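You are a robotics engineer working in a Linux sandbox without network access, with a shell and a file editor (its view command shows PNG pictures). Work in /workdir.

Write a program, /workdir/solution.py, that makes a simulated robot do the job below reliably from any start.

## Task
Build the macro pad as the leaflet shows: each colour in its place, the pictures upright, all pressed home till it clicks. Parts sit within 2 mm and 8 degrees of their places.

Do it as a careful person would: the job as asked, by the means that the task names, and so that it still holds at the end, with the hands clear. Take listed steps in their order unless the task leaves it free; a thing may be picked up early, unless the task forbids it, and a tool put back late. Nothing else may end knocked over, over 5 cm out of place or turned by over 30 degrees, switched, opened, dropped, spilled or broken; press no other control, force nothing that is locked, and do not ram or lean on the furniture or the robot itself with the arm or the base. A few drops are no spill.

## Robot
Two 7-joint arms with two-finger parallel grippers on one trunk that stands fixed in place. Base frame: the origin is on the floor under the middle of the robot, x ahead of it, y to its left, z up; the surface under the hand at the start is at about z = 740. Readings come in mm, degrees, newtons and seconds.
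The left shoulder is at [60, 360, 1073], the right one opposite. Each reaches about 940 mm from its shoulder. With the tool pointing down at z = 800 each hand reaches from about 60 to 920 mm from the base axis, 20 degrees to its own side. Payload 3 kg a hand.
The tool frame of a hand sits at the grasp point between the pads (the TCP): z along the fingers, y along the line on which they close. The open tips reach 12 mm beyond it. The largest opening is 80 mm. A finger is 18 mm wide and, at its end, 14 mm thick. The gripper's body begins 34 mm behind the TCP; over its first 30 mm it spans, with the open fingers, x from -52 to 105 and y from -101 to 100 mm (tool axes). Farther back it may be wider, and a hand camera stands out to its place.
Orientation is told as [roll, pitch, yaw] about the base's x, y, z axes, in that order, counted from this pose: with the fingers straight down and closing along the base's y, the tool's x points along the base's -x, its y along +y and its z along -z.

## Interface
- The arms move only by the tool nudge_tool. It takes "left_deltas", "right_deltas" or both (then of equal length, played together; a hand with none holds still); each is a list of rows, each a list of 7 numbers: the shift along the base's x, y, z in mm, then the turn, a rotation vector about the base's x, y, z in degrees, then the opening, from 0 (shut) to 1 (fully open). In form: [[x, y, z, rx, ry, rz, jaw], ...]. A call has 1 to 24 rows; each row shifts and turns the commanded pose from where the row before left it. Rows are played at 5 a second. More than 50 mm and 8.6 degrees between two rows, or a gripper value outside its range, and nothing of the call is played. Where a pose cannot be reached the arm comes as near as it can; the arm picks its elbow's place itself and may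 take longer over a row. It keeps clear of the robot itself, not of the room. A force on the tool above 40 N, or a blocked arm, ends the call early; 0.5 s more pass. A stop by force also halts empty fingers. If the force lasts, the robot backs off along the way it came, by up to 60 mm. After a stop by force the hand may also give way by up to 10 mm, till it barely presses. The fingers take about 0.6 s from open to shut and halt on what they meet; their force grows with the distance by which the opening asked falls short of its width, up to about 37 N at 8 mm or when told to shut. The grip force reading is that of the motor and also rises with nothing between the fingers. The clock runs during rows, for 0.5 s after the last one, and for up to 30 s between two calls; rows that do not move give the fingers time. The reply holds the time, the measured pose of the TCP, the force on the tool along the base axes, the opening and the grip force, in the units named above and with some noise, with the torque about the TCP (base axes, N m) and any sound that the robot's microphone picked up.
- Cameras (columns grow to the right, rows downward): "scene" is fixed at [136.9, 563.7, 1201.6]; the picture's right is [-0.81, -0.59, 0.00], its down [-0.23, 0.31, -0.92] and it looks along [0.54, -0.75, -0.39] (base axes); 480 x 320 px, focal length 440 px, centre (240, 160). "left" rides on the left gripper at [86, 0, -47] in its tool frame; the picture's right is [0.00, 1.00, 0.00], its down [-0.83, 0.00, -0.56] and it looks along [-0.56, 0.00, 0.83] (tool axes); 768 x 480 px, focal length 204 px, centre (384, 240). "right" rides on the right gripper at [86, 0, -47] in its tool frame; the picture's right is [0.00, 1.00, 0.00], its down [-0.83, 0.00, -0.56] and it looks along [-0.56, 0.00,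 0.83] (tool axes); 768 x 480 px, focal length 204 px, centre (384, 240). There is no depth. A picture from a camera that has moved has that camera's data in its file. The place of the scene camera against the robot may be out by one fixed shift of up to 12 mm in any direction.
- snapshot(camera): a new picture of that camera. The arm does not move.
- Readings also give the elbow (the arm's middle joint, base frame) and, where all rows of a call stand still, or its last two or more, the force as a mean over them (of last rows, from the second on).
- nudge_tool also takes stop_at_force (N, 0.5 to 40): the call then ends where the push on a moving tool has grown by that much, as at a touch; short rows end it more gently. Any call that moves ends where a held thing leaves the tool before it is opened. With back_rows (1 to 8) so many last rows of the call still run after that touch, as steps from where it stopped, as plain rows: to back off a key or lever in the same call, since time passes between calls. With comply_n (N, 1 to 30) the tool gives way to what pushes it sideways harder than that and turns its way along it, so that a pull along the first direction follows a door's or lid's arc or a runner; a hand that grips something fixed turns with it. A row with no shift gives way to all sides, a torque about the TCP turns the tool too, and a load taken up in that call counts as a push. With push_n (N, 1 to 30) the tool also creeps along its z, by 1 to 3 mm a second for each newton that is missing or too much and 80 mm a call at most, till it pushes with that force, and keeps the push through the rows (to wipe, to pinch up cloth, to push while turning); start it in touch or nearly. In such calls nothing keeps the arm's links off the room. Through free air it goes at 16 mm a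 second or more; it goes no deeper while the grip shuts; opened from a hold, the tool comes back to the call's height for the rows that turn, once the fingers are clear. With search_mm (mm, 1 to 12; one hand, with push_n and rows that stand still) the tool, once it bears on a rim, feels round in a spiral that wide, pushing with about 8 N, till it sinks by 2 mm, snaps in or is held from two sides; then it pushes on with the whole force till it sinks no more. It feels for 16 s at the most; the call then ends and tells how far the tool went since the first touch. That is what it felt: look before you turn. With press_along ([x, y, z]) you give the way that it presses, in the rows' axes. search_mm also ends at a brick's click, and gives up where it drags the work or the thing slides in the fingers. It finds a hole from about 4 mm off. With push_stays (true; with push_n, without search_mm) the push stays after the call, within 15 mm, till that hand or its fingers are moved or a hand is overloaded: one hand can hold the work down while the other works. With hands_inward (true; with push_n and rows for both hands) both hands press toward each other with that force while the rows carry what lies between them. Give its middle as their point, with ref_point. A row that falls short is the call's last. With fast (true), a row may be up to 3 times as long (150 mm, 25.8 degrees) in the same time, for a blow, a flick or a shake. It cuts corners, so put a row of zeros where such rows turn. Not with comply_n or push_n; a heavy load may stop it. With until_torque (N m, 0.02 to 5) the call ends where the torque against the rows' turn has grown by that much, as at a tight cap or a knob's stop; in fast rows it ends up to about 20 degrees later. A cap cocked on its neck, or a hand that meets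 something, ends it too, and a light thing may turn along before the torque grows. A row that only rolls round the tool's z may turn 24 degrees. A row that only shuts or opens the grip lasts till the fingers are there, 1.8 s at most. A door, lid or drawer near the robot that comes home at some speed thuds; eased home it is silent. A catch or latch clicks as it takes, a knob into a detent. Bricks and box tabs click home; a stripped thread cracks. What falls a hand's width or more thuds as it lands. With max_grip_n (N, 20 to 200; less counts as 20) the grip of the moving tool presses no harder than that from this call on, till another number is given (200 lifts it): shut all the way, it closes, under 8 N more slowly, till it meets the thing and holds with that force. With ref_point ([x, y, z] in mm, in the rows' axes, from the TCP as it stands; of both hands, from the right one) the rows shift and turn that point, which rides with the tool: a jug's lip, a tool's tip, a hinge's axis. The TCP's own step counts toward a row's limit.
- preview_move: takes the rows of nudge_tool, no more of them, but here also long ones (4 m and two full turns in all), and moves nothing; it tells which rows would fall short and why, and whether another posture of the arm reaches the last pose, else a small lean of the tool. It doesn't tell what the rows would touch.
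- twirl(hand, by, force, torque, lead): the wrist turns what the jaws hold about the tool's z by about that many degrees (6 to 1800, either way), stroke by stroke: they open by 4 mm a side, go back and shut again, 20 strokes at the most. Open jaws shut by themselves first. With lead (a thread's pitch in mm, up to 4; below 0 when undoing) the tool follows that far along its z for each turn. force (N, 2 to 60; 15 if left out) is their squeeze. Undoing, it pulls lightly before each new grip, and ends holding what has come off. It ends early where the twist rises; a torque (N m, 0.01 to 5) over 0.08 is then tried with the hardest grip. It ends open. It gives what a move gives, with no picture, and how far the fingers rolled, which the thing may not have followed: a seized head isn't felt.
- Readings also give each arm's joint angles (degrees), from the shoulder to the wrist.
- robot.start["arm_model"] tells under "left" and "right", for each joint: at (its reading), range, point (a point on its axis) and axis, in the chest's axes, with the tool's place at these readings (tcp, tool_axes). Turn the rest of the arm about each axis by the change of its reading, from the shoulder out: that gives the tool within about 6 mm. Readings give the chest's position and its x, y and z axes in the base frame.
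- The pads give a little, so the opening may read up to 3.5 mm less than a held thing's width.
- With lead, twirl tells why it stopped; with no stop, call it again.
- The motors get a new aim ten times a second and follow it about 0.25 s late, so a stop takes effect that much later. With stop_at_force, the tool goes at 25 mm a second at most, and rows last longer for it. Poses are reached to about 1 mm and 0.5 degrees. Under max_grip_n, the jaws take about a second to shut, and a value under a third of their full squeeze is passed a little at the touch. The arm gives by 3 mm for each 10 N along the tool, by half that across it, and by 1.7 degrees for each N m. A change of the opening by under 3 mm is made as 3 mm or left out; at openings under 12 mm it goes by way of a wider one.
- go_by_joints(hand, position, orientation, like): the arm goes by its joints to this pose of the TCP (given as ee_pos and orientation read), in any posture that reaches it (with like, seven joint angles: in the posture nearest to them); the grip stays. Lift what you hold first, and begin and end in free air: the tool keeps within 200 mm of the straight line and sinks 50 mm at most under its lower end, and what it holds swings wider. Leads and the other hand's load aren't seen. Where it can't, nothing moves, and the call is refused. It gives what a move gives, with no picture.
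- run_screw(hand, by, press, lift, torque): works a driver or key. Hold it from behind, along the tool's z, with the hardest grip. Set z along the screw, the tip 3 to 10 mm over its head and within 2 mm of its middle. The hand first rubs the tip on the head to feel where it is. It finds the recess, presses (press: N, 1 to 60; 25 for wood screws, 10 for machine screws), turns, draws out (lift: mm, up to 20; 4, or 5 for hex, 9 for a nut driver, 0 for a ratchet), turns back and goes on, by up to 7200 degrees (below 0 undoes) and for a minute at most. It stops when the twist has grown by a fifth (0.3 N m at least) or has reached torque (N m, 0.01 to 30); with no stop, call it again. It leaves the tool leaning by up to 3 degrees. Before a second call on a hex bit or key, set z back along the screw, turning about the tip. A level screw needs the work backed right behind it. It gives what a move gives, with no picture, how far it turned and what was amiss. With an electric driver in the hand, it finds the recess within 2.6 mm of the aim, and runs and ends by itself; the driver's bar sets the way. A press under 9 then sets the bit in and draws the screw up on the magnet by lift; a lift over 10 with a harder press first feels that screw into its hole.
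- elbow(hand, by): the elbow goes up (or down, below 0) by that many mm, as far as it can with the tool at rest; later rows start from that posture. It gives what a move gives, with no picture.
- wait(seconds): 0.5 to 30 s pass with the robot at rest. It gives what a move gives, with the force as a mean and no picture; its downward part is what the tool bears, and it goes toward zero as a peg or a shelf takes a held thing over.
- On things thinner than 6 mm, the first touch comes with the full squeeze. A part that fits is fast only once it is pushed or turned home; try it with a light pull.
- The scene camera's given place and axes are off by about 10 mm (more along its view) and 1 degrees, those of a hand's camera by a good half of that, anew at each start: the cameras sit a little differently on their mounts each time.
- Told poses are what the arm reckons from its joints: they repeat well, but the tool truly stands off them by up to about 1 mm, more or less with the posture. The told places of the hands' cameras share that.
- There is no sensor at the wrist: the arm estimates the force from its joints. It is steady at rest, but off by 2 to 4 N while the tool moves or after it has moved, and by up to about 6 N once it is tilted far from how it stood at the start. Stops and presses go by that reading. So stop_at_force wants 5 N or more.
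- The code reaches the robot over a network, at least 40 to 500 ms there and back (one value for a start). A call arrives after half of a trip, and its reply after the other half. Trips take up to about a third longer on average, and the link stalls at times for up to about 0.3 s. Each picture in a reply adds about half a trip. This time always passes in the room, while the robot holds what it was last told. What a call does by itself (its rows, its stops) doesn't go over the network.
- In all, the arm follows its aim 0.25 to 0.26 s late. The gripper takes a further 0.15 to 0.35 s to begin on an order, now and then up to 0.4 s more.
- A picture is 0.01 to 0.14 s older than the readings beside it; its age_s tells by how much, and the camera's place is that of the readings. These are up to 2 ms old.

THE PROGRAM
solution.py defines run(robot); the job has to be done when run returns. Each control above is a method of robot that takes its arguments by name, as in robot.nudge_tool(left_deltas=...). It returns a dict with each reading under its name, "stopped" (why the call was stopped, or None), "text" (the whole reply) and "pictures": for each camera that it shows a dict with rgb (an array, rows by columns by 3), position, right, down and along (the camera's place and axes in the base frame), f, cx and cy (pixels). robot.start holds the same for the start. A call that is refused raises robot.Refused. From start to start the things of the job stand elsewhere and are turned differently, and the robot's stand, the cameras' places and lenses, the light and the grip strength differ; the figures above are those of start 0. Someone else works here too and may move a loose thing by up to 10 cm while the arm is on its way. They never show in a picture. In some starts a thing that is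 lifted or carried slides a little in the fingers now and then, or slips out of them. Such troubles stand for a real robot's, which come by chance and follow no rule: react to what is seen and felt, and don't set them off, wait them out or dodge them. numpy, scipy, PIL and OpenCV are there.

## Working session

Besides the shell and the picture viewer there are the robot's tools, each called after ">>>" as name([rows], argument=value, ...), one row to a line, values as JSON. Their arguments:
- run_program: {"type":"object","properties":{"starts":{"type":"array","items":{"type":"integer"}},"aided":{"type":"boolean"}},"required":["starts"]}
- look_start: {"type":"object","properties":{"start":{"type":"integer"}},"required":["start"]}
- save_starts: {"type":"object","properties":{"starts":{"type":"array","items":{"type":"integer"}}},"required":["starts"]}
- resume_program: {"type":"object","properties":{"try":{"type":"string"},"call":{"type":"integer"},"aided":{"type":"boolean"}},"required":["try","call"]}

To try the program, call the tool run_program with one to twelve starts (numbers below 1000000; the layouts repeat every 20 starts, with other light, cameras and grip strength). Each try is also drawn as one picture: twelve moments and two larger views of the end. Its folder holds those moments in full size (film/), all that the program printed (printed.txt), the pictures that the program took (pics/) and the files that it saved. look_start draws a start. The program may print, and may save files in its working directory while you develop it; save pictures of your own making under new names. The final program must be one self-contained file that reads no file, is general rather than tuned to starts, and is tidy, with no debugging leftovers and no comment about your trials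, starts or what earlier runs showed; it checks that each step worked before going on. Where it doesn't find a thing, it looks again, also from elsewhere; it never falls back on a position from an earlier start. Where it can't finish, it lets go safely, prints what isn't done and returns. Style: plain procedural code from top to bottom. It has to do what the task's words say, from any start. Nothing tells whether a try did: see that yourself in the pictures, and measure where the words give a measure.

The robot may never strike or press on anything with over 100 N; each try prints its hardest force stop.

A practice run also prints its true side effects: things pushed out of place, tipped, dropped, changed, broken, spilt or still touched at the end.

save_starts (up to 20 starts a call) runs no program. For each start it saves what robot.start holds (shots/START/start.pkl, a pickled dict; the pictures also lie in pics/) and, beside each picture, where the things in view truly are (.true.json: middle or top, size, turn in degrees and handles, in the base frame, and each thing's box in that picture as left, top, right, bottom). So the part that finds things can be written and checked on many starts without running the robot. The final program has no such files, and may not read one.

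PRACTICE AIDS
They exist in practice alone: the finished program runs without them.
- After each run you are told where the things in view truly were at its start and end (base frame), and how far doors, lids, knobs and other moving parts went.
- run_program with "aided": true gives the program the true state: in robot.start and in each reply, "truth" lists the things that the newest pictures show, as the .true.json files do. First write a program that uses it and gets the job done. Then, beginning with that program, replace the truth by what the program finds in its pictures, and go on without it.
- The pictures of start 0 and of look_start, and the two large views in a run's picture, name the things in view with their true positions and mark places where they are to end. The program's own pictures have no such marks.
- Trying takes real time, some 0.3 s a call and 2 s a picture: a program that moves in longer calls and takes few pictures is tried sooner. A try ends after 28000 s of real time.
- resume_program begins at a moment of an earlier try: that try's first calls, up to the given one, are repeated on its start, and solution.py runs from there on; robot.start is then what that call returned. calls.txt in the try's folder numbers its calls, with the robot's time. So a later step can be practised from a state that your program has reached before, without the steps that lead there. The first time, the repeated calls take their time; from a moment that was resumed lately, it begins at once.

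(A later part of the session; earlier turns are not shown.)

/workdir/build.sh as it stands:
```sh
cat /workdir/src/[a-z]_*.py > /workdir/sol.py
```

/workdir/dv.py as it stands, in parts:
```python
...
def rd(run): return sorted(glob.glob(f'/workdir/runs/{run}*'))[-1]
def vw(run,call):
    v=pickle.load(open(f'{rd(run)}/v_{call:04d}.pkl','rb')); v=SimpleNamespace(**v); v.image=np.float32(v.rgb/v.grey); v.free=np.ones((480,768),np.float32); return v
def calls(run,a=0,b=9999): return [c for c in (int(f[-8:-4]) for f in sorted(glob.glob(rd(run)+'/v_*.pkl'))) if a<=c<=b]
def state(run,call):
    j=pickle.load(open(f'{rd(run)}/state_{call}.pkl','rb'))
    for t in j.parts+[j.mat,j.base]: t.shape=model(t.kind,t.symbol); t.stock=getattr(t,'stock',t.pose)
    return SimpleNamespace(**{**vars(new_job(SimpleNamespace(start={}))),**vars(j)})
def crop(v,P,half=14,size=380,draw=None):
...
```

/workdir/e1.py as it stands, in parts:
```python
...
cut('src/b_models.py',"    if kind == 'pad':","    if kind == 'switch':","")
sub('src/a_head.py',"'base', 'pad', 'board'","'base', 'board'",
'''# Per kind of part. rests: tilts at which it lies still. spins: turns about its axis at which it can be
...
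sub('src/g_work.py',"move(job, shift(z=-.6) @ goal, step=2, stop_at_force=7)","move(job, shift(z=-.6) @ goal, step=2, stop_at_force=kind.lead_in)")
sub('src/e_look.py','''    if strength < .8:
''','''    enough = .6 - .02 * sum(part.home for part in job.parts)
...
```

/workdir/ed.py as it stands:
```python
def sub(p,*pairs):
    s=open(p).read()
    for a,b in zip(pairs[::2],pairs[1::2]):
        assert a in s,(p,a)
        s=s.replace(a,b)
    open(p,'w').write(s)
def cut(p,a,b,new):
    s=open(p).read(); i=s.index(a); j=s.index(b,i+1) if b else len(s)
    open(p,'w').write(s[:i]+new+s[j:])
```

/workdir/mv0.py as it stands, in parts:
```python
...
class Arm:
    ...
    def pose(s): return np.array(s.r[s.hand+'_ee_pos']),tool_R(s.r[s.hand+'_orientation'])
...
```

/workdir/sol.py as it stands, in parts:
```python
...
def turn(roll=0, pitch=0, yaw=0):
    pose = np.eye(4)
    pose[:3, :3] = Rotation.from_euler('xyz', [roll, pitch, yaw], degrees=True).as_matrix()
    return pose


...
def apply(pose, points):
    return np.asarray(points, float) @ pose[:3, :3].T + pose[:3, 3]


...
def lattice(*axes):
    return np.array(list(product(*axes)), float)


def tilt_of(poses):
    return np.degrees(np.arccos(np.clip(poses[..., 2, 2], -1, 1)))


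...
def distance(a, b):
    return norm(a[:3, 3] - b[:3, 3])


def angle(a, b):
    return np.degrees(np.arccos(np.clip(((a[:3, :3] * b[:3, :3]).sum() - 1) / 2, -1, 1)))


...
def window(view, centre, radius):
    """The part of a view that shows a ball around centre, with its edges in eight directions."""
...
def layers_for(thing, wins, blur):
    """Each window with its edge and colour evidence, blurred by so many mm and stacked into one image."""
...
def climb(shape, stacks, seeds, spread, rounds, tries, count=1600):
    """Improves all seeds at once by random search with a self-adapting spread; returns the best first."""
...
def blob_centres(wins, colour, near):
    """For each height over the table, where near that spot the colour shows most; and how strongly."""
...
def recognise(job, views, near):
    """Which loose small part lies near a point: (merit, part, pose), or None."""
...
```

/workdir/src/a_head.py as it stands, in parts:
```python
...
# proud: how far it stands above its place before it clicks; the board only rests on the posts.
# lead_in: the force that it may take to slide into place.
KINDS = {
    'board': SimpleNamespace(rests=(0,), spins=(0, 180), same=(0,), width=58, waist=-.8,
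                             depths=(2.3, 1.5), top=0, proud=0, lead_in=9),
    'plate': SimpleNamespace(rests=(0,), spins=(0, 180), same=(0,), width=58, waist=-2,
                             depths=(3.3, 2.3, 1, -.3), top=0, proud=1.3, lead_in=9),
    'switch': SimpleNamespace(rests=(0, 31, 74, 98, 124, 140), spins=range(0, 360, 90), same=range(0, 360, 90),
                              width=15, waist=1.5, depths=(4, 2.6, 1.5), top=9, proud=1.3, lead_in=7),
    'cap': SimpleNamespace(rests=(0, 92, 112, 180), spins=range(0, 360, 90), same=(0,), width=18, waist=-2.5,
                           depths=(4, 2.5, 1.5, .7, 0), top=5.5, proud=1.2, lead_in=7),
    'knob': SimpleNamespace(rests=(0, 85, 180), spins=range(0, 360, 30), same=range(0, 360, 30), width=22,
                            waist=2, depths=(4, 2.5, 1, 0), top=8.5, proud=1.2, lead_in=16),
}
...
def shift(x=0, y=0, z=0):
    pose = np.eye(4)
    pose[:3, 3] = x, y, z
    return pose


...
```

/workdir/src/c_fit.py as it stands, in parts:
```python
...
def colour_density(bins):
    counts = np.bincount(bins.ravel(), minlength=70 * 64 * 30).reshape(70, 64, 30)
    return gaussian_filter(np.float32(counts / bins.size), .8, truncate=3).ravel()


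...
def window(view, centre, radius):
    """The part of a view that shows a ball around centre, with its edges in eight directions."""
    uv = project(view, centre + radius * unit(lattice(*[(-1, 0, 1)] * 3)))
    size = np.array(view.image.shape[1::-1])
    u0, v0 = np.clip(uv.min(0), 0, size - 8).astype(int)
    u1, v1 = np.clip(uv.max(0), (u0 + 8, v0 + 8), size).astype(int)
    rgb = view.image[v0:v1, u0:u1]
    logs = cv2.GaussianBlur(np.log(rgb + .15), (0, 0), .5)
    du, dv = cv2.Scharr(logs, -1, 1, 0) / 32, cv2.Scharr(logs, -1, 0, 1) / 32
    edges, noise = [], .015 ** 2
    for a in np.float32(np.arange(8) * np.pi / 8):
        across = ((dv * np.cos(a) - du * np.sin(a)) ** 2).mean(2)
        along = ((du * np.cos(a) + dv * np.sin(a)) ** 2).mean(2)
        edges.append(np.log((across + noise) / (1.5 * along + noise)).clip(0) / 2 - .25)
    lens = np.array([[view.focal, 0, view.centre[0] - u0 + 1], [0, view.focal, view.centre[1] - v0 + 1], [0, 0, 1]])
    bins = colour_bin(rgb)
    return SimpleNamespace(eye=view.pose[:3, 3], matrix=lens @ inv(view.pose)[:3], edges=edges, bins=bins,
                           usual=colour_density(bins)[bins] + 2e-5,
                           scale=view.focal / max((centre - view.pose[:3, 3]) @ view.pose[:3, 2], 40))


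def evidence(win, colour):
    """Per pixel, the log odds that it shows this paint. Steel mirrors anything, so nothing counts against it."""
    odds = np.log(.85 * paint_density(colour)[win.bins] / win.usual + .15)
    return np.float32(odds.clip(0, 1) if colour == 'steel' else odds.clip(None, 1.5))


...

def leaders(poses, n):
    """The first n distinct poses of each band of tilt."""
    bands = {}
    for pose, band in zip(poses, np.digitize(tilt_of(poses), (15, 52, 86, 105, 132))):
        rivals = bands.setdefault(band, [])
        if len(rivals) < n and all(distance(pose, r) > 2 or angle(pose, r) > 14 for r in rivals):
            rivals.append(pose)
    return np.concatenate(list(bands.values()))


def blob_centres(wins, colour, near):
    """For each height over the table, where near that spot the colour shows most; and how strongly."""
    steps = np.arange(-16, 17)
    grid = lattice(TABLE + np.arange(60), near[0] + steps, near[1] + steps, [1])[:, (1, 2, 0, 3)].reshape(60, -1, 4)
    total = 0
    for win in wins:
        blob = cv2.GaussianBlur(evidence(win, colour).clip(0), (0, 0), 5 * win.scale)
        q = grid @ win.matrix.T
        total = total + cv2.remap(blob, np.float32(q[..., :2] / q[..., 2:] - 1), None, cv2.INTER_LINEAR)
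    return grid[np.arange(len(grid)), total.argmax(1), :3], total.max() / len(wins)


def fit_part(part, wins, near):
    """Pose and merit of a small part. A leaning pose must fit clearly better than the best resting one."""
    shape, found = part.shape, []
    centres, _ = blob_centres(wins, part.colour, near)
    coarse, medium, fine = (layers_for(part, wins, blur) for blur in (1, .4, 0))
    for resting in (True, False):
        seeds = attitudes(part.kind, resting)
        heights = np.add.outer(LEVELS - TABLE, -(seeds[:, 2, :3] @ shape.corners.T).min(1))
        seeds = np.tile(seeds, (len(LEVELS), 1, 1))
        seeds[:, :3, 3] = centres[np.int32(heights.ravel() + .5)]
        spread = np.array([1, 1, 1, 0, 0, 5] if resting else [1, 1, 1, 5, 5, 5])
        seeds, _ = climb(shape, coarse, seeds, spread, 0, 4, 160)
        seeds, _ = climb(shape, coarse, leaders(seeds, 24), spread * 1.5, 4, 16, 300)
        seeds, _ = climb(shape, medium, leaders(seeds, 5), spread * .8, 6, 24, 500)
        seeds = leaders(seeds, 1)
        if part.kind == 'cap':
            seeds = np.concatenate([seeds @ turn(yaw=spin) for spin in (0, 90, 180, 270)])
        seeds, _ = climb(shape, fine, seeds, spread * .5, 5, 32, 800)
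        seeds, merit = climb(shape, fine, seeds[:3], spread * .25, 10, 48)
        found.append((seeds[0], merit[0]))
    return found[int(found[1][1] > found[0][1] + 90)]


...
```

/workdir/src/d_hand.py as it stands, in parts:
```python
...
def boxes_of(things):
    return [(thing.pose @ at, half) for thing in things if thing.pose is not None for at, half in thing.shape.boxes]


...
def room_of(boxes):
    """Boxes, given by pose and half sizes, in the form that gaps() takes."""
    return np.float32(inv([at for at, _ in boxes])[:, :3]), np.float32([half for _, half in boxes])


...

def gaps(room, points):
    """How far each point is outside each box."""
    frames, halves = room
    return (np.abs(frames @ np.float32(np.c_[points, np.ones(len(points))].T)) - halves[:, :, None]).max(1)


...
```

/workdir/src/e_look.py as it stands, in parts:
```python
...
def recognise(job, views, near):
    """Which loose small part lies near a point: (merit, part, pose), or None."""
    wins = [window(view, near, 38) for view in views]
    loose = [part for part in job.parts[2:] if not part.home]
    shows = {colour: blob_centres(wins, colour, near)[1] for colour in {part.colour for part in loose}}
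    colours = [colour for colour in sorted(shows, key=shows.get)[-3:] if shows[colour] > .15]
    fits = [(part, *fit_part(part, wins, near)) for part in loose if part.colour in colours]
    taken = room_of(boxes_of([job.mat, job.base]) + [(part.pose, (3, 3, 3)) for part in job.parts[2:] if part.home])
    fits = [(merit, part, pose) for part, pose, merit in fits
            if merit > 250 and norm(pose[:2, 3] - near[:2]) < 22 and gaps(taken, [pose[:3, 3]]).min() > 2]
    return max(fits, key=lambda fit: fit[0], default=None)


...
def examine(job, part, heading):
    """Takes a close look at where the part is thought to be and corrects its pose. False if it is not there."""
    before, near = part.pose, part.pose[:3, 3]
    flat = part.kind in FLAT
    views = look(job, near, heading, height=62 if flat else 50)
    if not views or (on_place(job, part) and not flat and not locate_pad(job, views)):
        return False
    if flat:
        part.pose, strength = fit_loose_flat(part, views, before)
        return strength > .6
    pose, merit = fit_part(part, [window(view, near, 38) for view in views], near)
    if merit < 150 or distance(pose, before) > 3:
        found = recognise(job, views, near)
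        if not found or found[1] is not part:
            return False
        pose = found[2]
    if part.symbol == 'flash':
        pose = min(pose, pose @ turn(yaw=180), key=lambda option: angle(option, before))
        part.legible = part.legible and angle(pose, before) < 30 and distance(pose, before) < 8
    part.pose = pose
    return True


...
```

```bash
cd /workdir && cat > t33.py <<'E'
import glob,re,numpy as np,collections
rows=[]
for f in sorted(glob.glob('runs/0[2-4]*/log.txt')):
    for l in open(f):
        m=re.search(r'^ *(\d+) .*examine True (.*?) \[.*?\] h(\S+) t(\d+) on_place (\w+) off \[(.*?)\] \| err \[(.*?)\] yaw (\S+) tilt (\d+) m(\S+)',l)
        if m: rows.append((f[5:16],int(m[1]),m[2],float(m[3]),int(m[4]),m[5],[float(x) for x in m[6].split()],float(m[8]),int(m[9]),float(m[10])))
for kind,per in (('keycap',360),('switch',90)):
    r=[x for x in rows if x[2].endswith(kind)]
    w=lambda a:(a+per/2)%per-per/2
    me=np.array([w(x[3]+90) for x in r]); tr=np.array([w(x[7]+90) for x in r])
    print(kind,len(r),'meas err pct',np.percentile(abs(w(me-tr)),[50,90,97,100]).round(1),'true pct',np.percentile(abs(tr),[50,90,97,100]),'tilts',collections.Counter(x[4] for x in r))
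    for x,a,b in zip(r,me,tr):
        if max(abs(a),abs(b))>3.4 or x[4]>0: print('  ',x[0],x[1],x[2],round(a,1),b,'t',x[4],x[8],x[5],x[6],x[9])
E
python3 t33.py; grep -h -o "gripper_width[^,]*" runs/041_start58/calls.txt | head -3; head -c 600 runs/041_start58/calls.txt
```

```text
keycap 106 meas err pct [0.5 1.1 1.6 3.3] true pct [  1. 101. 101. 101.] tilts Counter({0: 69, 39: 26, 38: 5, 40: 4, 37: 1, 41: 1})
   033_start41 1285 pink heart keycap -3.1 -4.0 t 0 0 True [-0.1, -0.2, 0.7] 620.0
   036_start55 905 pink heart keycap -101.6 -101.0 t 40 39 False [3.7, 9.7, -1.9] 602.0
   036_start55 909 pink heart keycap -101.1 -101.0 t 39 39 False [3.6, 9.6, -1.8] 569.0
   036_start55 913 pink heart keycap -101.0 -101.0 t 39 39 False [3.6, 9.6, -2.0] 594.0
   036_start55 917 pink heart keycap -101.1 -101.0 t 39 39 False [3.7, 9.7, -1.9] 576.0
   036_start55 921 pink heart keycap -100.9 -101.0 t 39 39 False [3.7, 9.4, -2.0] 595.0
   036_start55 925 pink heart keycap -101.4 -101.0 t 39 39 False [3.6, 9.5, -2.3] 571.0
   036_start55 929 pink heart keycap -101.8 -101.0 t 40 39 False [3.6, 9.7, -2.1] 577.0
   036_start55 933 pink heart keycap -100.2 -101.0 t 38 39 False [3.6, 9.6, -1.8] 554.0
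   036_start55 937 pink heart keycap -101.4 -101.0 t 39 39 False [3.8, 9.6, -2.1] 567.0
   036_start55 941 pink heart keycap -100.7 -101.0 t 39 39 False [3.6, 9.7, -2.1] 583.0
   036_start55 945 pink heart keycap -100.8 -101.0 t 39 39 False [3.6, 9.6, -1.9] 589.0
   036_start55 949 pink heart keycap -101.6 -101.0 t 39 39 False [3.7, 9.7, -1.9] 584.0
   036_start55 953 pink heart keycap -101.2 -101.0 t 38 39 False [3.6, 9.7, -2.0] 577.0
   036_start55 957 pink heart keycap -101.3 -101.0 t 40 39 False [3.8, 9.7, -2.0] 598.0
   036_start55 961 pink heart keycap -101.2 -101.0 t 39 39 False [3.6, 9.5, -2.3] 582.0
   036_start55 965 pink heart keycap -101.3 -101.0 t 39 39 False [3.9, 9.7, -1.8] 592.0
   036_start55 969 pink heart keycap -101.7 -101.0 t 40 39 False [3.6, 9.8, -2.1] 587.0
   036_start55 973 pink heart keycap -100.8 -101.0 t 39 39 False [3.7, 9.6, -1.9] 588.0
   036_start55 977 pink heart keycap -100.2 -101.0 t 37 39 False [3.6, 9.6, -1.9] 585.0
   036_start55 981 pink heart keycap -100.1 -101.0 t 38 39 False [3.6, 9.6, -2.0] 584.0
   036_start55 985 pink heart keycap -101.6 -101.0 t 39 39 False [3.8, 9.5, -2.3] 576.0
   036_start55 989 pink heart keycap -100.3 -101.0 t 39 39 False [3.6, 9.7, -1.9] 596.0
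   036_start55 993 pink heart keycap -100.6 -101.0 t 38 39 False [3.7, 9.8, -1.7] 560.0
   036_start55 997 pink heart keycap -101.3 -101.0 t 39 39 False [3.8, 9.8, -1.8] 581.0
   036_start55 1001 pink heart keycap -101.4 -101.0 t 39 39 False [3.5, 9.8, -2.4] 581.0
   036_start55 1005 pink heart keycap -101.2 -101.0 t 39 39 False [3.7, 9.4, -2.3] 594.0
   036_start55 1009 pink heart keycap -100.7 -101.0 t 39 39 False [3.6, 9.5, -2.2] 575.0
   036_start55 1013 pink heart keycap -101.0 -101.0 t 39 39 False [3.6, 9.6, -2.2] 565.0
   036_start55 1017 pink heart keycap -101.3 -101.0 t 39 39 False [3.8, 9.6, -2.4] 583.0
   036_start55 1021 pink heart keycap -102.6 -101.0 t 41 39 False [3.6, 9.8, -1.8] 588.0
   036_start55 1025 pink heart keycap -101.0 -101.0 t 39 39 False [3.6, 9.6, -2.0] 597.0
   036_start55 1029 pink heart keycap -101.4 -101.0 t 39 39 False [3.6, 9.8, -2.0] 566.0
   036_start55 1033 pink heart keycap -101.5 -101.0 t 39 39 False [3.8, 9.7, -1.6] 581.0
   036_start55 1037 pink heart keycap -100.6 -101.0 t 38 39 False [3.6, 9.6, -2.1] 598.0
   036_start55 1041 pink heart keycap -101.5 -101.0 t 39 39 False [3.7, 9.5, -2.0] 581.0
   036_start55 1045 pink heart keycap -101.1 -101.0 t 39 39 False [3.7, 9.5, -2.3] 581.0
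   036_start55 1049 pink heart keycap -100.8 -101.0 t 39 39 False [3.8, 9.6, -1.7] 571.0
   041_start50 1086 pink heart keycap -6.9 -7.0 t 0 0 True [0.6, 0.3, 0.2] 537.0
switch 76 meas err pct [0.3 0.9 1.  1.3] true pct [0. 1. 1. 2.] tilts Counter({0: 76})
1 7.2 s nudge_tool
2 11.4 s nudge_tool
3 13.5 s nudge_tool
4 13.7 s snapshot
5 18.6 s nudge_tool
6 18.8 s snapshot
7 20.8 s nudge_tool
8 21.0 s snapshot
9 23.0 s nudge_tool
10 23.2 s snapshot
11 27.4 s nudge_tool
12 27.5 s snapshot
13 29.5 s nudge_tool
14 29.7 s snapshot
15 31.8 s nudge_tool
16 32.0 s snapshot
17 34.2 s nudge_tool
18 34.4 s snapshot
19 38.0 s nudge_tool
20 38.2 s snapshot
21 40.4 s nudge_tool
22 40.5 s snapshot
23 42.7 s nudge_tool
24 42.8 s snapshot
25 52.7 s nudge_tool
26 56.8 s nudge_tool
27 57.0 s snapshot
28 59.0 s nudge_tool
29 59.2 s snapshot
30 61.1 s nudge_tool
31 61.
```

```bash
cd /workdir && cat > t34.py <<'E'
import sys,re
from dv import *
import sol
from multiprocessing import Pool
CASES=[('041_start57',1373,2446,'volume knob',(642,69,794)),('041_start50',1097,1636,'orange play keycap',(630,-109,779)),('041_start58',546,1338,'red switch',None),('041_start56',985,1119,'orange play keycap',None)]
def one(a):
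    run,st,c,near,truth=a
    j=state(run,st); cs=calls(run,c-6,c)[-2:]
    r=sol.recognise(j,[vw(run,k) for k in cs],near)
    d=norm(near[:2]-np.array(truth[:2])) if truth else 99
    return run[-2:],c,near.round(),round(d),None if r is None else (r[1].name,round(r[0]),r[2][:3,3].round(),round(tilt_of(r[2])))
if __name__=='__main__':
    todo=[]
    for run,st,end,name,truth in CASES:
        base=state(run,st).base.pose
        for l in open(rd(run)+'/log.txt'):
            m=re.match(r' *(\d+) +\d+ recognise at \[(.*?)\]',l)
            if m and st<int(m[1])<=end:
                near=np.array(m[2].split(),float)
                if (abs(apply(inv(base),near)[:2])<(80,40)).all(): todo.append((run,st,int(m[1]),near,truth))
    print(len(todo))
    with Pool(4) as p:
        for r in p.imap(one,todo):
            if r[4] or r[3]<22: print(*r)
E
nproc; export OMP_NUM_THREADS=1 OPENBLAS_NUM_THREADS=1; time python3 t34.py
```

```text
2
194
57 1433 [645.  70. 775.] 3 None
57 1461 [615.  10. 775.] 65 ('volume knob', 255, array([627.,  27., 763.]), 85)
57 1573 [645.  70. 775.] 3 None
57 1700 [645.  70. 775.] 3 None
57 1708 [645. 100. 775.] 31 ('volume knob', 293, array([644.,  85., 777.]), 85)
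57 1712 [644.  85. 777.] 16 None
57 1716 [644.  85. 777.] 16 None
57 1764 [645.  70. 775.] 3 ('volume knob', 264, array([650.,  57., 781.]), 85)
57 1768 [615. 100. 775.] 41 ('volume knob', 255, array([614., 117., 777.]), 85)
57 1872 [645.  70. 775.] 3 None
57 2000 [645.  70. 775.] 3 None
57 2126 [615.  70. 775.] 27 ('volume knob', 253, array([613.,  53., 777.]), 85)
57 2130 [645.  70. 775.] 3 None
57 2138 [645.  40. 775.] 29 ('volume knob', 321, array([645.,  57., 777.]), 85)
57 2266 [645.  70. 775.] 3 None
57 2377 [645.  70. 775.] 3 None
57 2381 [645. 100. 775.] 31 ('volume knob', 264, array([636.,  81., 762.]), 85)
57 2385 [636.  81. 762.] 13 None
57 2390 [636.  81. 762.] 13 None
57 2433 [645.  70. 775.] 3 None
57 2441 [640.  80. 768.] 11 None
57 2446 [640.  80. 768.] 11 ('volume knob', 318, array([641.,  69., 794.]), 48)
50 1158 [ 615. -107.  775.] 15 None
50 1166 [ 645. -107.  775.] 15 None
50 1365 [644. -47. 775.] 64 ('volume knob', 285, array([645., -64., 777.]), 85)
50 1380 [ 615. -107.  775.] 15 ('volume knob', 391, array([ 628., -122.,  767.]), 85)
50 1392 [ 645. -107.  775.] 15 ('volume knob', 560, array([644., -92., 777.]), 85)
50 1487 [ 615. -107.  775.] 15 None
50 1515 [ 645. -107.  775.] 15 None
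50 1620 [ 615. -107.  775.] 15 None
50 1636 [ 645. -107.  775.] 15 ('orange play keycap', 298, array([ 629., -108.,  778.]), 112)
58 602 [615. -40. 775.] 99 ('volume knob', 407, array([627., -25., 762.]), 85)
58 622 [615.  50. 775.] 99 ('volume knob', 403, array([612.,  34., 765.]), 85)
58 846 [615.  20. 775.] 99 ('white bell keycap', 314, array([615.,  38., 767.]), 180)
58 850 [615.  50. 775.] 99 ('volume knob', 430, array([612.,  36., 766.]), 85)
58 854 [615. -10. 775.] 99 ('volume knob', 352, array([627., -27., 763.]), 85)
58 985 [615.  50. 775.] 99 ('volume knob', 386, array([611.,  35., 765.]), 85)
58 997 [615.  20. 775.] 99 ('volume knob', 369, array([611.,  38., 765.]), 85)
58 1131 [615.  20. 775.] 99 ('volume knob', 460, array([609.,  37., 765.]), 71)
58 1261 [615.  20. 775.] 99 ('volume knob', 313, array([611.,  36., 763.]), 85)
58 1265 [615.  50. 775.] 99 ('white bell keycap', 288, array([614.,  36., 766.]), 180)
56 1043 [645.  80. 775.] 99 ('orange play keycap', 299, array([632.,  68., 780.]), 38)
56 1047 [645.  50. 775.] 99 ('orange play keycap', 283, array([632.,  67., 780.]), 39)
real	1m19.698s
user	2m23.313s
sys	0m10.321s
```

```bash
cd /workdir && cat ed.py && cp -r src /tmp/src_041 && python3 - <<'E'
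from ed import *
sub('src/c_fit.py','''def leaders(poses, n):
    """The first n distinct poses of each band of tilt."""
    bands = {}
''','''def leaders(poses, n, taken):
    """The first n distinct poses of each band of tilt, but for those that lie within the room that is taken."""
    bands, free = {}, gaps(taken, poses[:, :3, 3]).min(0) > 0
    poses = poses[free] if free.any() else poses
''',
'def fit_part(part, wins, near):','def fit_part(part, wins, near, taken):',
'leaders(seeds, 24)','leaders(seeds, 24, taken)','leaders(seeds, 5)','leaders(seeds, 5, taken)','leaders(seeds, 1)','leaders(seeds, 1, taken)')
sub('src/e_look.py','''    fits = [(part, *fit_part(part, wins, near)) for part in loose if part.colour in colours]
    taken = room_of(boxes_of([job.mat, job.base]) + [(part.pose, (3, 3, 3)) for part in job.parts[2:] if part.home])
    fits = [(merit, part, pose) for part, pose, merit in fits
            if merit > 250 and norm(pose[:2, 3] - near[:2]) < 22 and gaps(taken, [pose[:3, 3]]).min() > 2]
''','''    fits = [(part, *fit_part(part, wins, near, taken(job, part))) for part in loose if part.colour in colours]
    fits = [(merit, part, pose) for part, pose, merit in fits
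            if merit > 250 and norm(pose[:2, 3] - near[:2]) < 22 and gaps(taken(job, part), [pose[:3, 3]]).min() > 0]
''','''for view in views], near)
    if merit < 150''','''for view in views], near, taken(job, part))
    if merit < 150''')
sub('src/d_hand.py','''def gaps(room, points):''','''def taken(job, part):
    """Where the middle of a small part cannot be: in, under or too near the bulk of the fittings and the pad."""
    boxes = boxes_of([job.mat, job.base] + [other for other in job.parts if other.home])
    core = KINDS[part.kind].core
    return room_of([(at @ shift(z=-20), half + (core, core, core + 20)) for at, half in boxes if half[:2].min() > 3.5])


def gaps(room, points):''')
sub('src/a_head.py',"top=9, proud=1.3, lead_in=7)","top=9, proud=1.3, lead_in=7, core=-.5)","top=5.5, proud=1.2, lead_in=7)","top=5.5, proud=1.2, lead_in=7, core=2)","proud=1.2, lead_in=16)","proud=1.2, lead_in=16, core=5)",
"# lead_in: the force that it may take to slide into place.","# lead_in: the force that it may take to slide into place. core: its middle's least gap to what it lies on.")
E
sh build.sh; export OMP_NUM_THREADS=1 OPENBLAS_NUM_THREADS=1; sed -i 's/Pool(4)/Pool(2)/' t34.py; time python3 t34.py
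```

```text
def sub(p,*pairs):
    s=open(p).read()
    for a,b in zip(pairs[::2],pairs[1::2]):
        assert a in s,(p,a)
        s=s.replace(a,b)
    open(p,'w').write(s)
def cut(p,a,b,new):
    s=open(p).read(); i=s.index(a); j=s.index(b,i+1) if b else len(s)
    open(p,'w').write(s[:i]+new+s[j:])
194
57 1433 [645.  70. 775.] 3 None
57 1573 [645.  70. 775.] 3 None
57 1700 [645.  70. 775.] 3 None
57 1712 [644.  85. 777.] 16 None
57 1716 [644.  85. 777.] 16 None
57 1764 [645.  70. 775.] 3 None
57 1872 [645.  70. 775.] 3 None
57 2000 [645.  70. 775.] 3 None
57 2130 [645.  70. 775.] 3 None
57 2266 [645.  70. 775.] 3 None
57 2377 [645.  70. 775.] 3 None
57 2385 [636.  81. 762.] 13 None
57 2390 [636.  81. 762.] 13 None
57 2433 [645.  70. 775.] 3 None
57 2441 [640.  80. 768.] 11 None
57 2446 [640.  80. 768.] 11 None
50 1158 [ 615. -107.  775.] 15 None
50 1166 [ 645. -107.  775.] 15 None
50 1380 [ 615. -107.  775.] 15 None
50 1392 [ 645. -107.  775.] 15 None
50 1487 [ 615. -107.  775.] 15 None
50 1515 [ 645. -107.  775.] 15 None
50 1620 [ 615. -107.  775.] 15 None
50 1636 [ 645. -107.  775.] 15 ('orange play keycap', 293, array([ 629., -108.,  778.]), 112)
58 622 [615.  50. 775.] 99 ('volume knob', 309, array([616.,  39., 783.]), 85)
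58 846 [615.  20. 775.] 99 ('volume knob', 272, array([614.,  33., 785.]), 85)
58 854 [615. -10. 775.] 99 ('volume knob', 251, array([630., -26., 780.]), 85)
58 981 [615.  80. 775.] 99 ('volume knob', 272, array([615.,  83., 777.]), 76)
58 1135 [615.  50. 775.] 99 ('volume knob', 253, array([615.,  38., 783.]), 85)
58 1261 [615.  20. 775.] 99 ('volume knob', 255, array([613.,  32., 786.]), 85)
58 1265 [615.  50. 775.] 99 ('volume knob', 279, array([618.,  37., 784.]), 76)
56 1043 [645.  80. 775.] 99 ('orange play keycap', 297, array([632.,  68., 780.]), 38)
56 1047 [645.  50. 775.] 99 ('orange play keycap', 278, array([632.,  67., 780.]), 39)
real	1m17.700s
user	2m21.651s
sys	0m8.600s
```

```bash
cd /workdir && cat > t35.py <<'E'
from dv import *
import sol
def go(run,st,k,T,cs):
    j=state(run,st); part=[p for p in j.parts if p.name==k][0]; ims=[]
    for c,near in cs:
        vs=[vw(run,x) for x in calls(run,c-6,c)[-2:]]; near=np.array(near,float)
        wins=[window(v,near,38) for v in vs]
        cen,show=blob_centres(wins,part.colour,near)
        fine=layers_for(part,wins,0)
        s,m=climb(part.shape,fine,np.array([T]*4),np.array([1,1,1,4,4,4])*.5,10,48)
        p,mm=fit_part(part,wins,near,taken(j,part))
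        print(c,'show',round(show,2),'blob',cen[int(T[2,3]-740)],'true merit',m[0].round(),s[0][:3,3],'fit',p[:3,3],round(tilt_of(p)),round(mm))
        ims+= [crop(v,T[:3,3],30,240) for v in vs]
    return ims
import re
T=None
j=state('041_start57',1373); kn=j.parts[-1]
vs=[vw('041_start57',x) for x in calls('041_start57',2440,2446)[-2:]]
wins=[window(v,np.array([641,69,794.]),38) for v in vs]
seeds=np.array([shift(641,69,794)@turn(yaw=a)@turn(pitch=48) for a in range(0,360,20)])
s,m=climb(kn.shape,layers_for(kn,wins,.4),seeds,np.array([1,1,1,4,4,4]),10,48); T=s[0]; print(T[:3,3],tilt_of(T),m[:3])
ims=go('041_start57',1373,'volume knob',T,[(c,(645,70,775)) for c in (1433,1573,1700,1764,1872,2000)])
j=state('041_start50',1097); cap=j.parts[-3]
vs=[vw('041_start50',x) for x in calls('041_start50',1630,1636)[-2:]]
T=recognise(j,vs,np.array([645,-107,775.]))[2]
ims+=go('041_start50',1097,'orange play keycap',T,[(1158,(615,-107,775)),(1166,(645,-107,775)),(1380,(615,-107,775)),(1392,(645,-107,775)),(1487,(615,-107,775)),(1515,(645,-107,775))])
cv2.imwrite('/tmp/a.png',np.vstack([np.hstack(ims[i:i+6]) for i in range(0,24,6)])[...,::-1])
E
python3 t35.py
```

```text
[641.1  69.2 793.9] 47.81403728757782 [618.1 612.9 611.7]
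1433 show 0.4 blob [650.  54. 793.] true merit 312.0 [641.9  69.1 793.3] fit [642.5  55.2 775.6] 85 223
1573 show 0.53 blob [651.  56. 793.] true merit 385.0 [641.5  68.8 793.9] fit [644.8  53.9 776. ] 85 346
1700 show 0.58 blob [650.  55. 793.] true merit 365.0 [642.3  69.3 793.2] fit [643.5  54.3 774.3] 85 302
1764 show 0.41 blob [651.  54. 793.] true merit 334.0 [641.9  69.2 793.4] fit [647.8  55.4 794. ] 85 162
1872 show 0.42 blob [651.  54. 793.] true merit 355.0 [642.1  69.2 793.5] fit [651.3  55.6 792.2] 85 144
2000 show 0.6 blob [651.  57. 793.] true merit 413.0 [641.2  69.2 794.1] fit [642.7  57.3 775.3] 85 302
1158 show 0.65 blob [ 627. -109.  778.] true merit 180.0 [ 629.3 -108.3  778.3] fit [ 629.  -108.2  778.7] 112 186
1166 show 0.64 blob [ 629. -109.  778.] true merit 175.0 [ 629.5 -107.9  778.8] fit [ 629.5 -108.   779. ] 112 182
1380 show 0.79 blob [ 628. -109.  778.] true merit 235.0 [ 629.4 -108.   778.6] fit [ 629.1 -108.   778.6] 112 217
1392 show 0.68 blob [ 629. -110.  778.] true merit 216.0 [ 629.4 -107.6  778.7] fit [ 629.3 -107.8  778.6] 112 186
1487 show 0.69 blob [ 627. -108.  778.] true merit 215.0 [ 629.2 -108.3  778.7] fit [ 629.  -108.2  778.9] 112 207
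1515 show 0.73 blob [ 629. -109.  778.] true merit 248.0 [ 629.4 -107.9  778.7] fit [ 629.1 -107.8  778.7] 112 235
```

View /tmp/a.png

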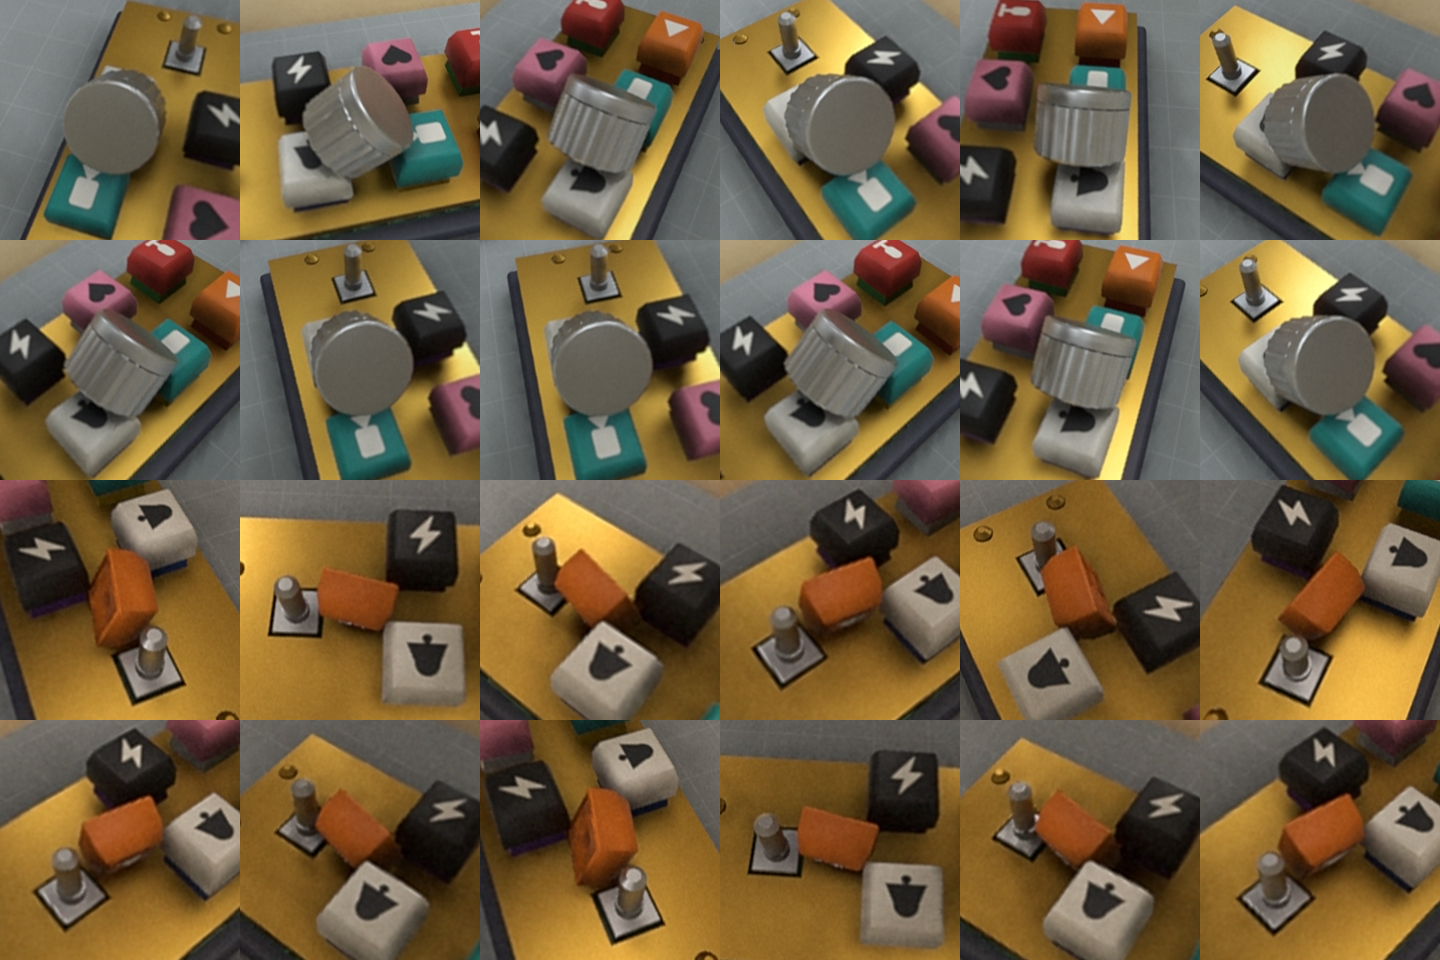

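```bash
cd /workdir && python3 - <<'E'
from ed import *
cut('src/c_fit.py','def leaders(','def blob_centres','''def leaders(poses, n, taken):
    """The first n distinct poses of each band of tilt; those within the room that is taken come last."""
    bands = {}
    poses = poses[np.argsort(gaps(taken, poses[:, :3, 3]).min(0) < 0, kind='stable')]
    for pose, band in zip(poses, np.digitize(tilt_of(poses), (15, 52, 86, 105, 132))):
        rivals = bands.setdefault(band, [])
        if len(rivals) < n and all(distance(pose, r) > 2 or angle(pose, r) > 14 for r in rivals):
            rivals.append(pose)
    return np.concatenate(list(bands.values()))


''')
sub('src/c_fit.py','''        spread = np.array([1, 1, 1, 0, 0, 5] if resting''','''        if part.colour == 'steel':
            seeds = np.concatenate([shift(*at) @ seeds for at in lattice(*[range(-16, 17, 8)] * 2)])
        spread = np.array([1, 1, 1, 0, 0, 5] if resting''',
'''        found.append((seeds[0], merit[0]))
''','''        merit[gaps(taken, seeds[:, :3, 3]).min(0) < 0] = 0
        found.append((seeds[merit.argmax()], merit.max()))
''')
sub('src/e_look.py','''    fits = [(merit, part, pose) for part, pose, merit in fits
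            if merit > 250 and norm(pose[:2, 3] - near[:2]) < 22 and gaps(taken(job, part), [pose[:3, 3]]).min() > 0]
''','''    fits = [(merit, part, pose) for part, pose, merit in fits if merit > 140 and norm(pose[:2, 3] - near[:2]) < 22]
''')
E
sh build.sh; export OMP_NUM_THREADS=1 OPENBLAS_NUM_THREADS=1; time python3 t34.py > /tmp/o.txt; grep -v "volume knob" /tmp/o.txt | cut -c1-110; grep "volume knob" /tmp/o.txt | grep "^57" | cut -c1-110 | awk '$6<22 || $9+0>200'; grep "volume knob" /tmp/o.txt | grep -v "^57" | grep -o "knob', [0-9]*" | cut -d' ' -f2 | sort -n | tr '\n' ' '
```

```text
194
57 1433 [645.  70. 775.] 3 None
57 1764 [645.  70. 775.] 3 None
57 2266 [645.  70. 775.] 3 None
57 2385 [636.  81. 762.] 13 None
50 1158 [ 615. -107.  775.] 15 ('orange play keycap', 186, array([ 629., -108.,  779.]), 112)
50 1380 [ 615. -107.  775.] 15 ('orange play keycap', 216, array([ 629., -108.,  779.]), 112)
50 1487 [ 615. -107.  775.] 15 ('orange play keycap', 207, array([ 629., -108.,  779.]), 112)
50 1515 [ 645. -107.  775.] 15 ('orange play keycap', 235, array([ 629., -108.,  779.]), 112)
50 1620 [ 615. -107.  775.] 15 ('orange play keycap', 170, array([ 629., -108.,  779.]), 112)
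50 1636 [ 645. -107.  775.] 15 ('orange play keycap', 296, array([ 629., -108.,  778.]), 112)
56 1043 [645.  80. 775.] 99 ('orange play keycap', 301, array([632.,  68., 780.]), 38)
56 1047 [645.  50. 775.] 99 ('orange play keycap', 283, array([632.,  67., 780.]), 39)
57 1573 [645.  70. 775.] 3 ('volume knob', 375, array([642.,  69., 793.]), 49)
57 1696 [615.  40. 775.] 40 ('volume knob', 294, array([618.,  40., 795.]), 110)
57 1700 [645.  70. 775.] 3 ('volume knob', 360, array([642.,  69., 793.]), 49)
57 1712 [644.  85. 777.] 16 ('volume knob', 177, array([643.,  70., 789.]), 33)
57 1716 [644.  85. 777.] 16 ('volume knob', 322, array([641.,  69., 794.]), 48)
57 1852 [615. 130. 775.] 67 ('volume knob', 235, array([616., 133., 778.]), 85)
57 1868 [615.  70. 775.] 27 ('volume knob', 376, array([618.,  70., 798.]), 84)
57 1872 [645.  70. 775.] 3 ('volume knob', 183, array([634.,  71., 779.]), 35)
57 1876 [615.  40. 775.] 40 ('volume knob', 222, array([630.,  25., 784.]), 85)
57 1880 [645.  40. 775.] 29 ('volume knob', 282, array([645.,  59., 794.]), 85)
57 2000 [645.  70. 775.] 3 ('volume knob', 411, array([641.,  69., 793.]), 53)
57 2130 [645.  70. 775.] 3 ('volume knob', 319, array([642.,  69., 794.]), 50)
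57 2138 [645.  40. 775.] 29 ('volume knob', 260, array([646.,  58., 799.]), 0)
57 2254 [615. 130. 775.] 67 ('volume knob', 226, array([617., 133., 779.]), 85)
57 2377 [645.  70. 775.] 3 ('volume knob', 322, array([642.,  69., 793.]), 50)
57 2390 [636.  81. 762.] 13 ('volume knob', 299, array([642.,  70., 793.]), 48)
57 2433 [645.  70. 775.] 3 ('volume knob', 169, array([649.,  52., 801.]), 85)
57 2441 [640.  80. 768.] 11 ('volume knob', 219, array([640.,  72., 792.]), 27)
57 2446 [640.  80. 768.] 11 ('volume knob', 140, array([641.,  71., 786.]), 60)
142 144 145 151 153 157 165 175 179 186 191 192 196 198 198 207 212 216 223 227 232 233 247 247 248 248 252 272 328 330 349 
real	2m11.331s
user	3m53.660s
sys	0m21.113s
```

```bash
cd /workdir && python3 - <<'E'
from ed import *
sub('src/c_fit.py','''                           usual=colour_density(bins)[bins] + 2e-5,
''','''                           usual=colour_density(bins)[bins] + 2e-5, vivid=np.clip(5 * np.ptp(logs, axis=2) - 2.5, 0, 1),
''','''Steel mirrors anything, so nothing counts against it."""''','''Steel mirrors a lot, so only vivid colours rule it out."""''',
"odds.clip(0, 1) if colour","odds.clip(0, 1) - 2 * win.vivid if colour")
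E
sh build.sh; export OMP_NUM_THREADS=1 OPENBLAS_NUM_THREADS=1; time python3 t34.py > /tmp/o.txt; grep -v "volume knob" /tmp/o.txt | cut -c1-110; grep "volume knob" /tmp/o.txt | grep "^57" | cut -c1-110 | awk '$6<22 || $9+0>200'; grep "volume knob" /tmp/o.txt | grep -v "^57" | grep -o "knob', [0-9]*" | cut -d' ' -f2 | sort -n | tr '\n' ' '
```

```text
194
57 1433 [645.  70. 775.] 3 None
57 1573 [645.  70. 775.] 3 None
57 1712 [644.  85. 777.] 16 None
57 1764 [645.  70. 775.] 3 None
57 1872 [645.  70. 775.] 3 None
57 2266 [645.  70. 775.] 3 None
57 2385 [636.  81. 762.] 13 None
57 2433 [645.  70. 775.] 3 None
57 2441 [640.  80. 768.] 11 None
57 2446 [640.  80. 768.] 11 None
50 1158 [ 615. -107.  775.] 15 ('orange play keycap', 183, array([ 629., -108.,  779.]), 112)
50 1166 [ 645. -107.  775.] 15 ('orange play keycap', 180, array([ 630., -108.,  779.]), 112)
50 1380 [ 615. -107.  775.] 15 ('orange play keycap', 217, array([ 629., -108.,  779.]), 112)
50 1392 [ 645. -107.  775.] 15 ('orange play keycap', 184, array([ 629., -108.,  779.]), 112)
50 1487 [ 615. -107.  775.] 15 ('orange play keycap', 198, array([ 629., -108.,  779.]), 112)
50 1515 [ 645. -107.  775.] 15 ('orange play keycap', 235, array([ 629., -108.,  779.]), 112)
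50 1620 [ 615. -107.  775.] 15 ('orange play keycap', 169, array([ 629., -108.,  779.]), 112)
50 1636 [ 645. -107.  775.] 15 ('orange play keycap', 295, array([ 629., -108.,  778.]), 112)
56 1043 [645.  80. 775.] 99 ('orange play keycap', 297, array([632.,  68., 780.]), 38)
56 1047 [645.  50. 775.] 99 ('orange play keycap', 278, array([632.,  67., 780.]), 39)
56 1051 [615.  80. 775.] 99 ('orange play keycap', 166, array([632.,  67., 780.]), 39)
57 1700 [645.  70. 775.] 3 ('volume knob', 363, array([642.,  69., 793.]), 48)
57 1716 [644.  85. 777.] 16 ('volume knob', 308, array([641.,  69., 793.]), 45)
57 2000 [645.  70. 775.] 3 ('volume knob', 412, array([641.,  69., 794.]), 49)
57 2130 [645.  70. 775.] 3 ('volume knob', 328, array([642.,  69., 794.]), 49)
57 2377 [645.  70. 775.] 3 ('volume knob', 319, array([642.,  69., 793.]), 50)
57 2390 [636.  81. 762.] 13 ('volume knob', 284, array([642.,  69., 793.]), 48)
real	2m7.268s
user	3m45.237s
sys	0m21.556s
```

```bash
cd /workdir && cat > t36.py <<'E'
import sys,re,os
from dv import *
import sol
from multiprocessing import Pool
def one(a):
    run,st,c,name,pos,tilt,true,tt,m=a
    j=state(run,st); part=[p for p in j.parts if p.name==name][0]; cs=calls(run,c-6,c)[-2:]
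    if len(cs)<2: return None
    p,mm=fit_part(part,[window(vw(run,k),pos,38) for k in cs],pos,taken(j,part))
    cen=apply(p,(part.shape.corners.max(0)+part.shape.corners.min(0))/2)
    return run,c,name,'old m',m,'t',tilt,'new m',round(mm),'t',round(tilt_of(p)),'true t',tt,'d',(p[:3,3]-pos).round(1)
if __name__=='__main__':
    todo=[]
    for f in sorted(glob.glob('runs/03[3-9]*/log.txt')+glob.glob('runs/04*/log.txt')):
        run=f.split('/')[1]; st=None
        for l in open(f):
            m=re.match(r' *(\d+) +\d+ install',l)
            if m: st=int(m[1])
            m=re.search(r'^ *(\d+) .*examine True (.*?) \[(.*?)\] h(\S+) t(\d+) on_place (\w+) off .*\| err \[(.*?)\] yaw (\S+) tilt (\d+) m(\S+)',l)
            if m and st and re.search(sys.argv[1],l) and os.path.exists(f'runs/{run}/state_{st}.pkl') and 'start55' not in run:
                pos=np.array(m[3].split(),float); todo.append((run,st,int(m[1]),m[2],pos,int(m[5]),None,int(m[9]),int(m[10])))
    todo=todo[::int(sys.argv[2])]; print(len(todo)); dm=[]
    with Pool(2) as p:
        for r in p.imap(one,todo):
            if not r: continue
            dm.append(r[8]-r[4])
            if norm(r[-1])>1 or abs(r[6]-r[10])>4 or r[8]<r[4]-40: print(*r)
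    print(np.percentile(dm,[0,10,50,90,100]))
E
export OMP_NUM_THREADS=1 OPENBLAS_NUM_THREADS=1; time python3 t36.py knob 1; time python3 t36.py 'keycap| switch \[' 4
```

```text
40
033_start41 1438 volume knob old m 516 t 0 new m 383 t 0 true t 0 d [0.  0.  0.1]
035_start44 1146 volume knob old m 439 t 0 new m 346 t 0 true t 0 d [ 0.1 -0.2 -0.2]
035_start45 1154 volume knob old m 522 t 0 new m 415 t 0 true t 0 d [ 0.1 -0.1  0.1]
035_start46 787 volume knob old m 189 t 0 new m 139 t 0 true t 0 d [-1.2 -0.7 -1.7]
035_start46 825 volume knob old m 416 t 0 new m 314 t 0 true t 0 d [-0.   0.   0.2]
036_start48 1119 volume knob old m 443 t 0 new m 352 t 0 true t 0 d [ 0.1 -0.7  0.2]
036_start51 836 volume knob old m 510 t 0 new m 344 t 0 true t 0 d [ 0. -0. -0.]
036_start52 1134 volume knob old m 537 t 0 new m 406 t 0 true t 0 d [ 0.2 -0.4 -0.2]
036_start53 920 volume knob old m 563 t 0 new m 466 t 0 true t 0 d [-0.1 -0.2  0.1]
041_start50 1830 volume knob old m 489 t 0 new m 264 t 85 true t 0 d [ 0.4 -1.4  1.8]
041_start50 1851 volume knob old m 394 t 0 new m 200 t 0 true t 0 d [-0.1 -0.3 -0. ]
041_start56 1299 volume knob old m 370 t 85 new m 467 t 119 true t 85 d [-1.   1.6  3.4]
041_start56 1334 volume knob old m 598 t 85 new m 589 t 85 true t 85 d [1.1 0.5 1. ]
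041_start56 1414 volume knob old m 470 t 51 new m 429 t 50 true t 45 d [-0.   0.   0.2]
041_start56 1452 volume knob old m 389 t 0 new m 289 t 0 true t 0 d [0.2 0.2 0.4]
041_start57 1377 volume knob old m 191 t 0 new m 187 t 0 true t 0 d [ 0.1  0.1 -2.8]
041_start57 2446 volume knob old m 340 t 48 new m 197 t 34 true t 49 d [-0.3 -2.6 -0.7]
041_start57 2485 volume knob old m 590 t 0 new m 488 t 0 true t 0 d [-0.2 -0.1  0.1]
[-225.  -134.    -4.5    6.    97. ]
102
[ -8.   -2.    0.    5.9 523. ]
real	0m20.415s
user	0m36.052s
sys	0m3.725s

real	0m36.194s
user	1m6.530s
sys	0m4.121s
```

```bash
cd /workdir && sed -i 's/odds.clip(0, 1) - 2 \* win.vivid/odds.clip(0, 1) - .7 * win.vivid/' src/c_fit.py && sh build.sh; export OMP_NUM_THREADS=1 OPENBLAS_NUM_THREADS=1; python3 t36.py knob 1;  python3 t34.py > /tmp/o.txt; grep "volume knob" /tmp/o.txt | cut -c1-110; cat > t37.py <<'E'
from dv import *
ims=[]
for run,c,P in (('041_start56',1299,(784,157,751)),('035_start46',787,None),('041_start57',1377,(793,231,748))):
    for l in open(rd(run)+'/log.txt'):
        if l.split()[0]==str(c) and 'examine' in l: print(l); P=P or [float(x) for x in l.split('[')[1].split(']')[0].split()]
    ims+=[crop(vw(run,k),np.array(P,float),24,240) for k in calls(run,c-6,c)[-2:]]
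cv2.imwrite('/tmp/a.png',np.hstack(ims)[...,::-1])
E
python3 t37.py
```

```text
40
035_start45 1154 volume knob old m 522 t 0 new m 471 t 0 true t 0 d [-0.1 -0.1  0.1]
035_start46 787 volume knob old m 189 t 0 new m 143 t 0 true t 0 d [-0.9  0.3 -2.1]
036_start51 836 volume knob old m 510 t 0 new m 452 t 0 true t 0 d [ 0. -0. -0.]
036_start52 1134 volume knob old m 537 t 0 new m 479 t 0 true t 0 d [ 0.2 -0.2 -0.1]
041_start50 1830 volume knob old m 489 t 0 new m 458 t 12 true t 0 d [0.2 0.1 0.3]
041_start50 1851 volume knob old m 394 t 0 new m 325 t 0 true t 0 d [-0.1  0.1  0.2]
041_start56 1299 volume knob old m 370 t 85 new m 509 t 119 true t 85 d [-0.9  3.4  3.6]
041_start56 1334 volume knob old m 598 t 85 new m 589 t 85 true t 85 d [1.1 0.5 1. ]
041_start57 1377 volume knob old m 191 t 0 new m 187 t 0 true t 0 d [ 0.1  0.2 -2.8]
041_start57 2446 volume knob old m 340 t 48 new m 217 t 85 true t 49 d [ 0.4 -7.3 -0.3]
041_start57 2485 volume knob old m 590 t 0 new m 549 t 0 true t 0 d [-0.2 -0.1 -0.1]
[-123.   -51.7   -2.5    5.1  139. ]
57 1573 [645.  70. 775.] 3 ('volume knob', 382, array([642.,  69., 793.]), 49)
57 1700 [645.  70. 775.] 3 ('volume knob', 338, array([642.,  69., 793.]), 48)
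57 1712 [644.  85. 777.] 16 ('volume knob', 324, array([642.,  69., 794.]), 49)
57 1716 [644.  85. 777.] 16 ('volume knob', 313, array([641.,  69., 794.]), 51)
57 1868 [615.  70. 775.] 27 ('volume knob', 241, array([617.,  72., 795.]), 85)
57 2000 [645.  70. 775.] 3 ('volume knob', 404, array([641.,  69., 793.]), 53)
57 2130 [645.  70. 775.] 3 ('volume knob', 319, array([642.,  69., 794.]), 49)
57 2377 [645.  70. 775.] 3 ('volume knob', 308, array([642.,  69., 793.]), 49)
57 2390 [636.  81. 762.] 13 ('volume knob', 293, array([642.,  70., 793.]), 48)
57 2441 [640.  80. 768.] 11 ('volume knob', 297, array([642.,  69., 794.]), 48)
57 2446 [640.  80. 768.] 11 ('volume knob', 298, array([642.,  70., 793.]), 48)
50 1166 [ 645. -107.  775.] 15 ('volume knob', 256, array([659., -93., 784.]), 92)
58 610 [615.  20. 775.] 99 ('volume knob', 142, array([612.,  35., 783.]), 85)
58 622 [615.  50. 775.] 99 ('volume knob', 201, array([616.,  39., 783.]), 85)
58 846 [615.  20. 775.] 99 ('volume knob', 216, array([615.,  33., 784.]), 85)
58 1135 [615.  50. 775.] 99 ('volume knob', 145, array([615.,  38., 783.]), 85)
58 1281 [645.  20. 775.] 99 ('volume knob', 211, array([625.,  20., 788.]), 128)
56 1063 [615.  20. 775.] 99 ('volume knob', 147, array([611.,  19., 799.]), 79)
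1299  2481 examine True volume knob [778.4 156.7 750.4] h179.0 t85 on_place False off  | err [-5.6 -0.3 -0.6] yaw 99.0 tilt 85 m370

 787  1336 examine True volume knob [796.7 -53.  749.8] h14.7 t0 on_place False off  | err [0.7 0.  1.8] yaw 143.0 tilt 0 m189

1377  2231 examine True volume knob [793.  231.5 751. ] h-14.8 t0 on_place False off  | err [0.  0.5 3. ] yaw -176.0 tilt 0 m191
```

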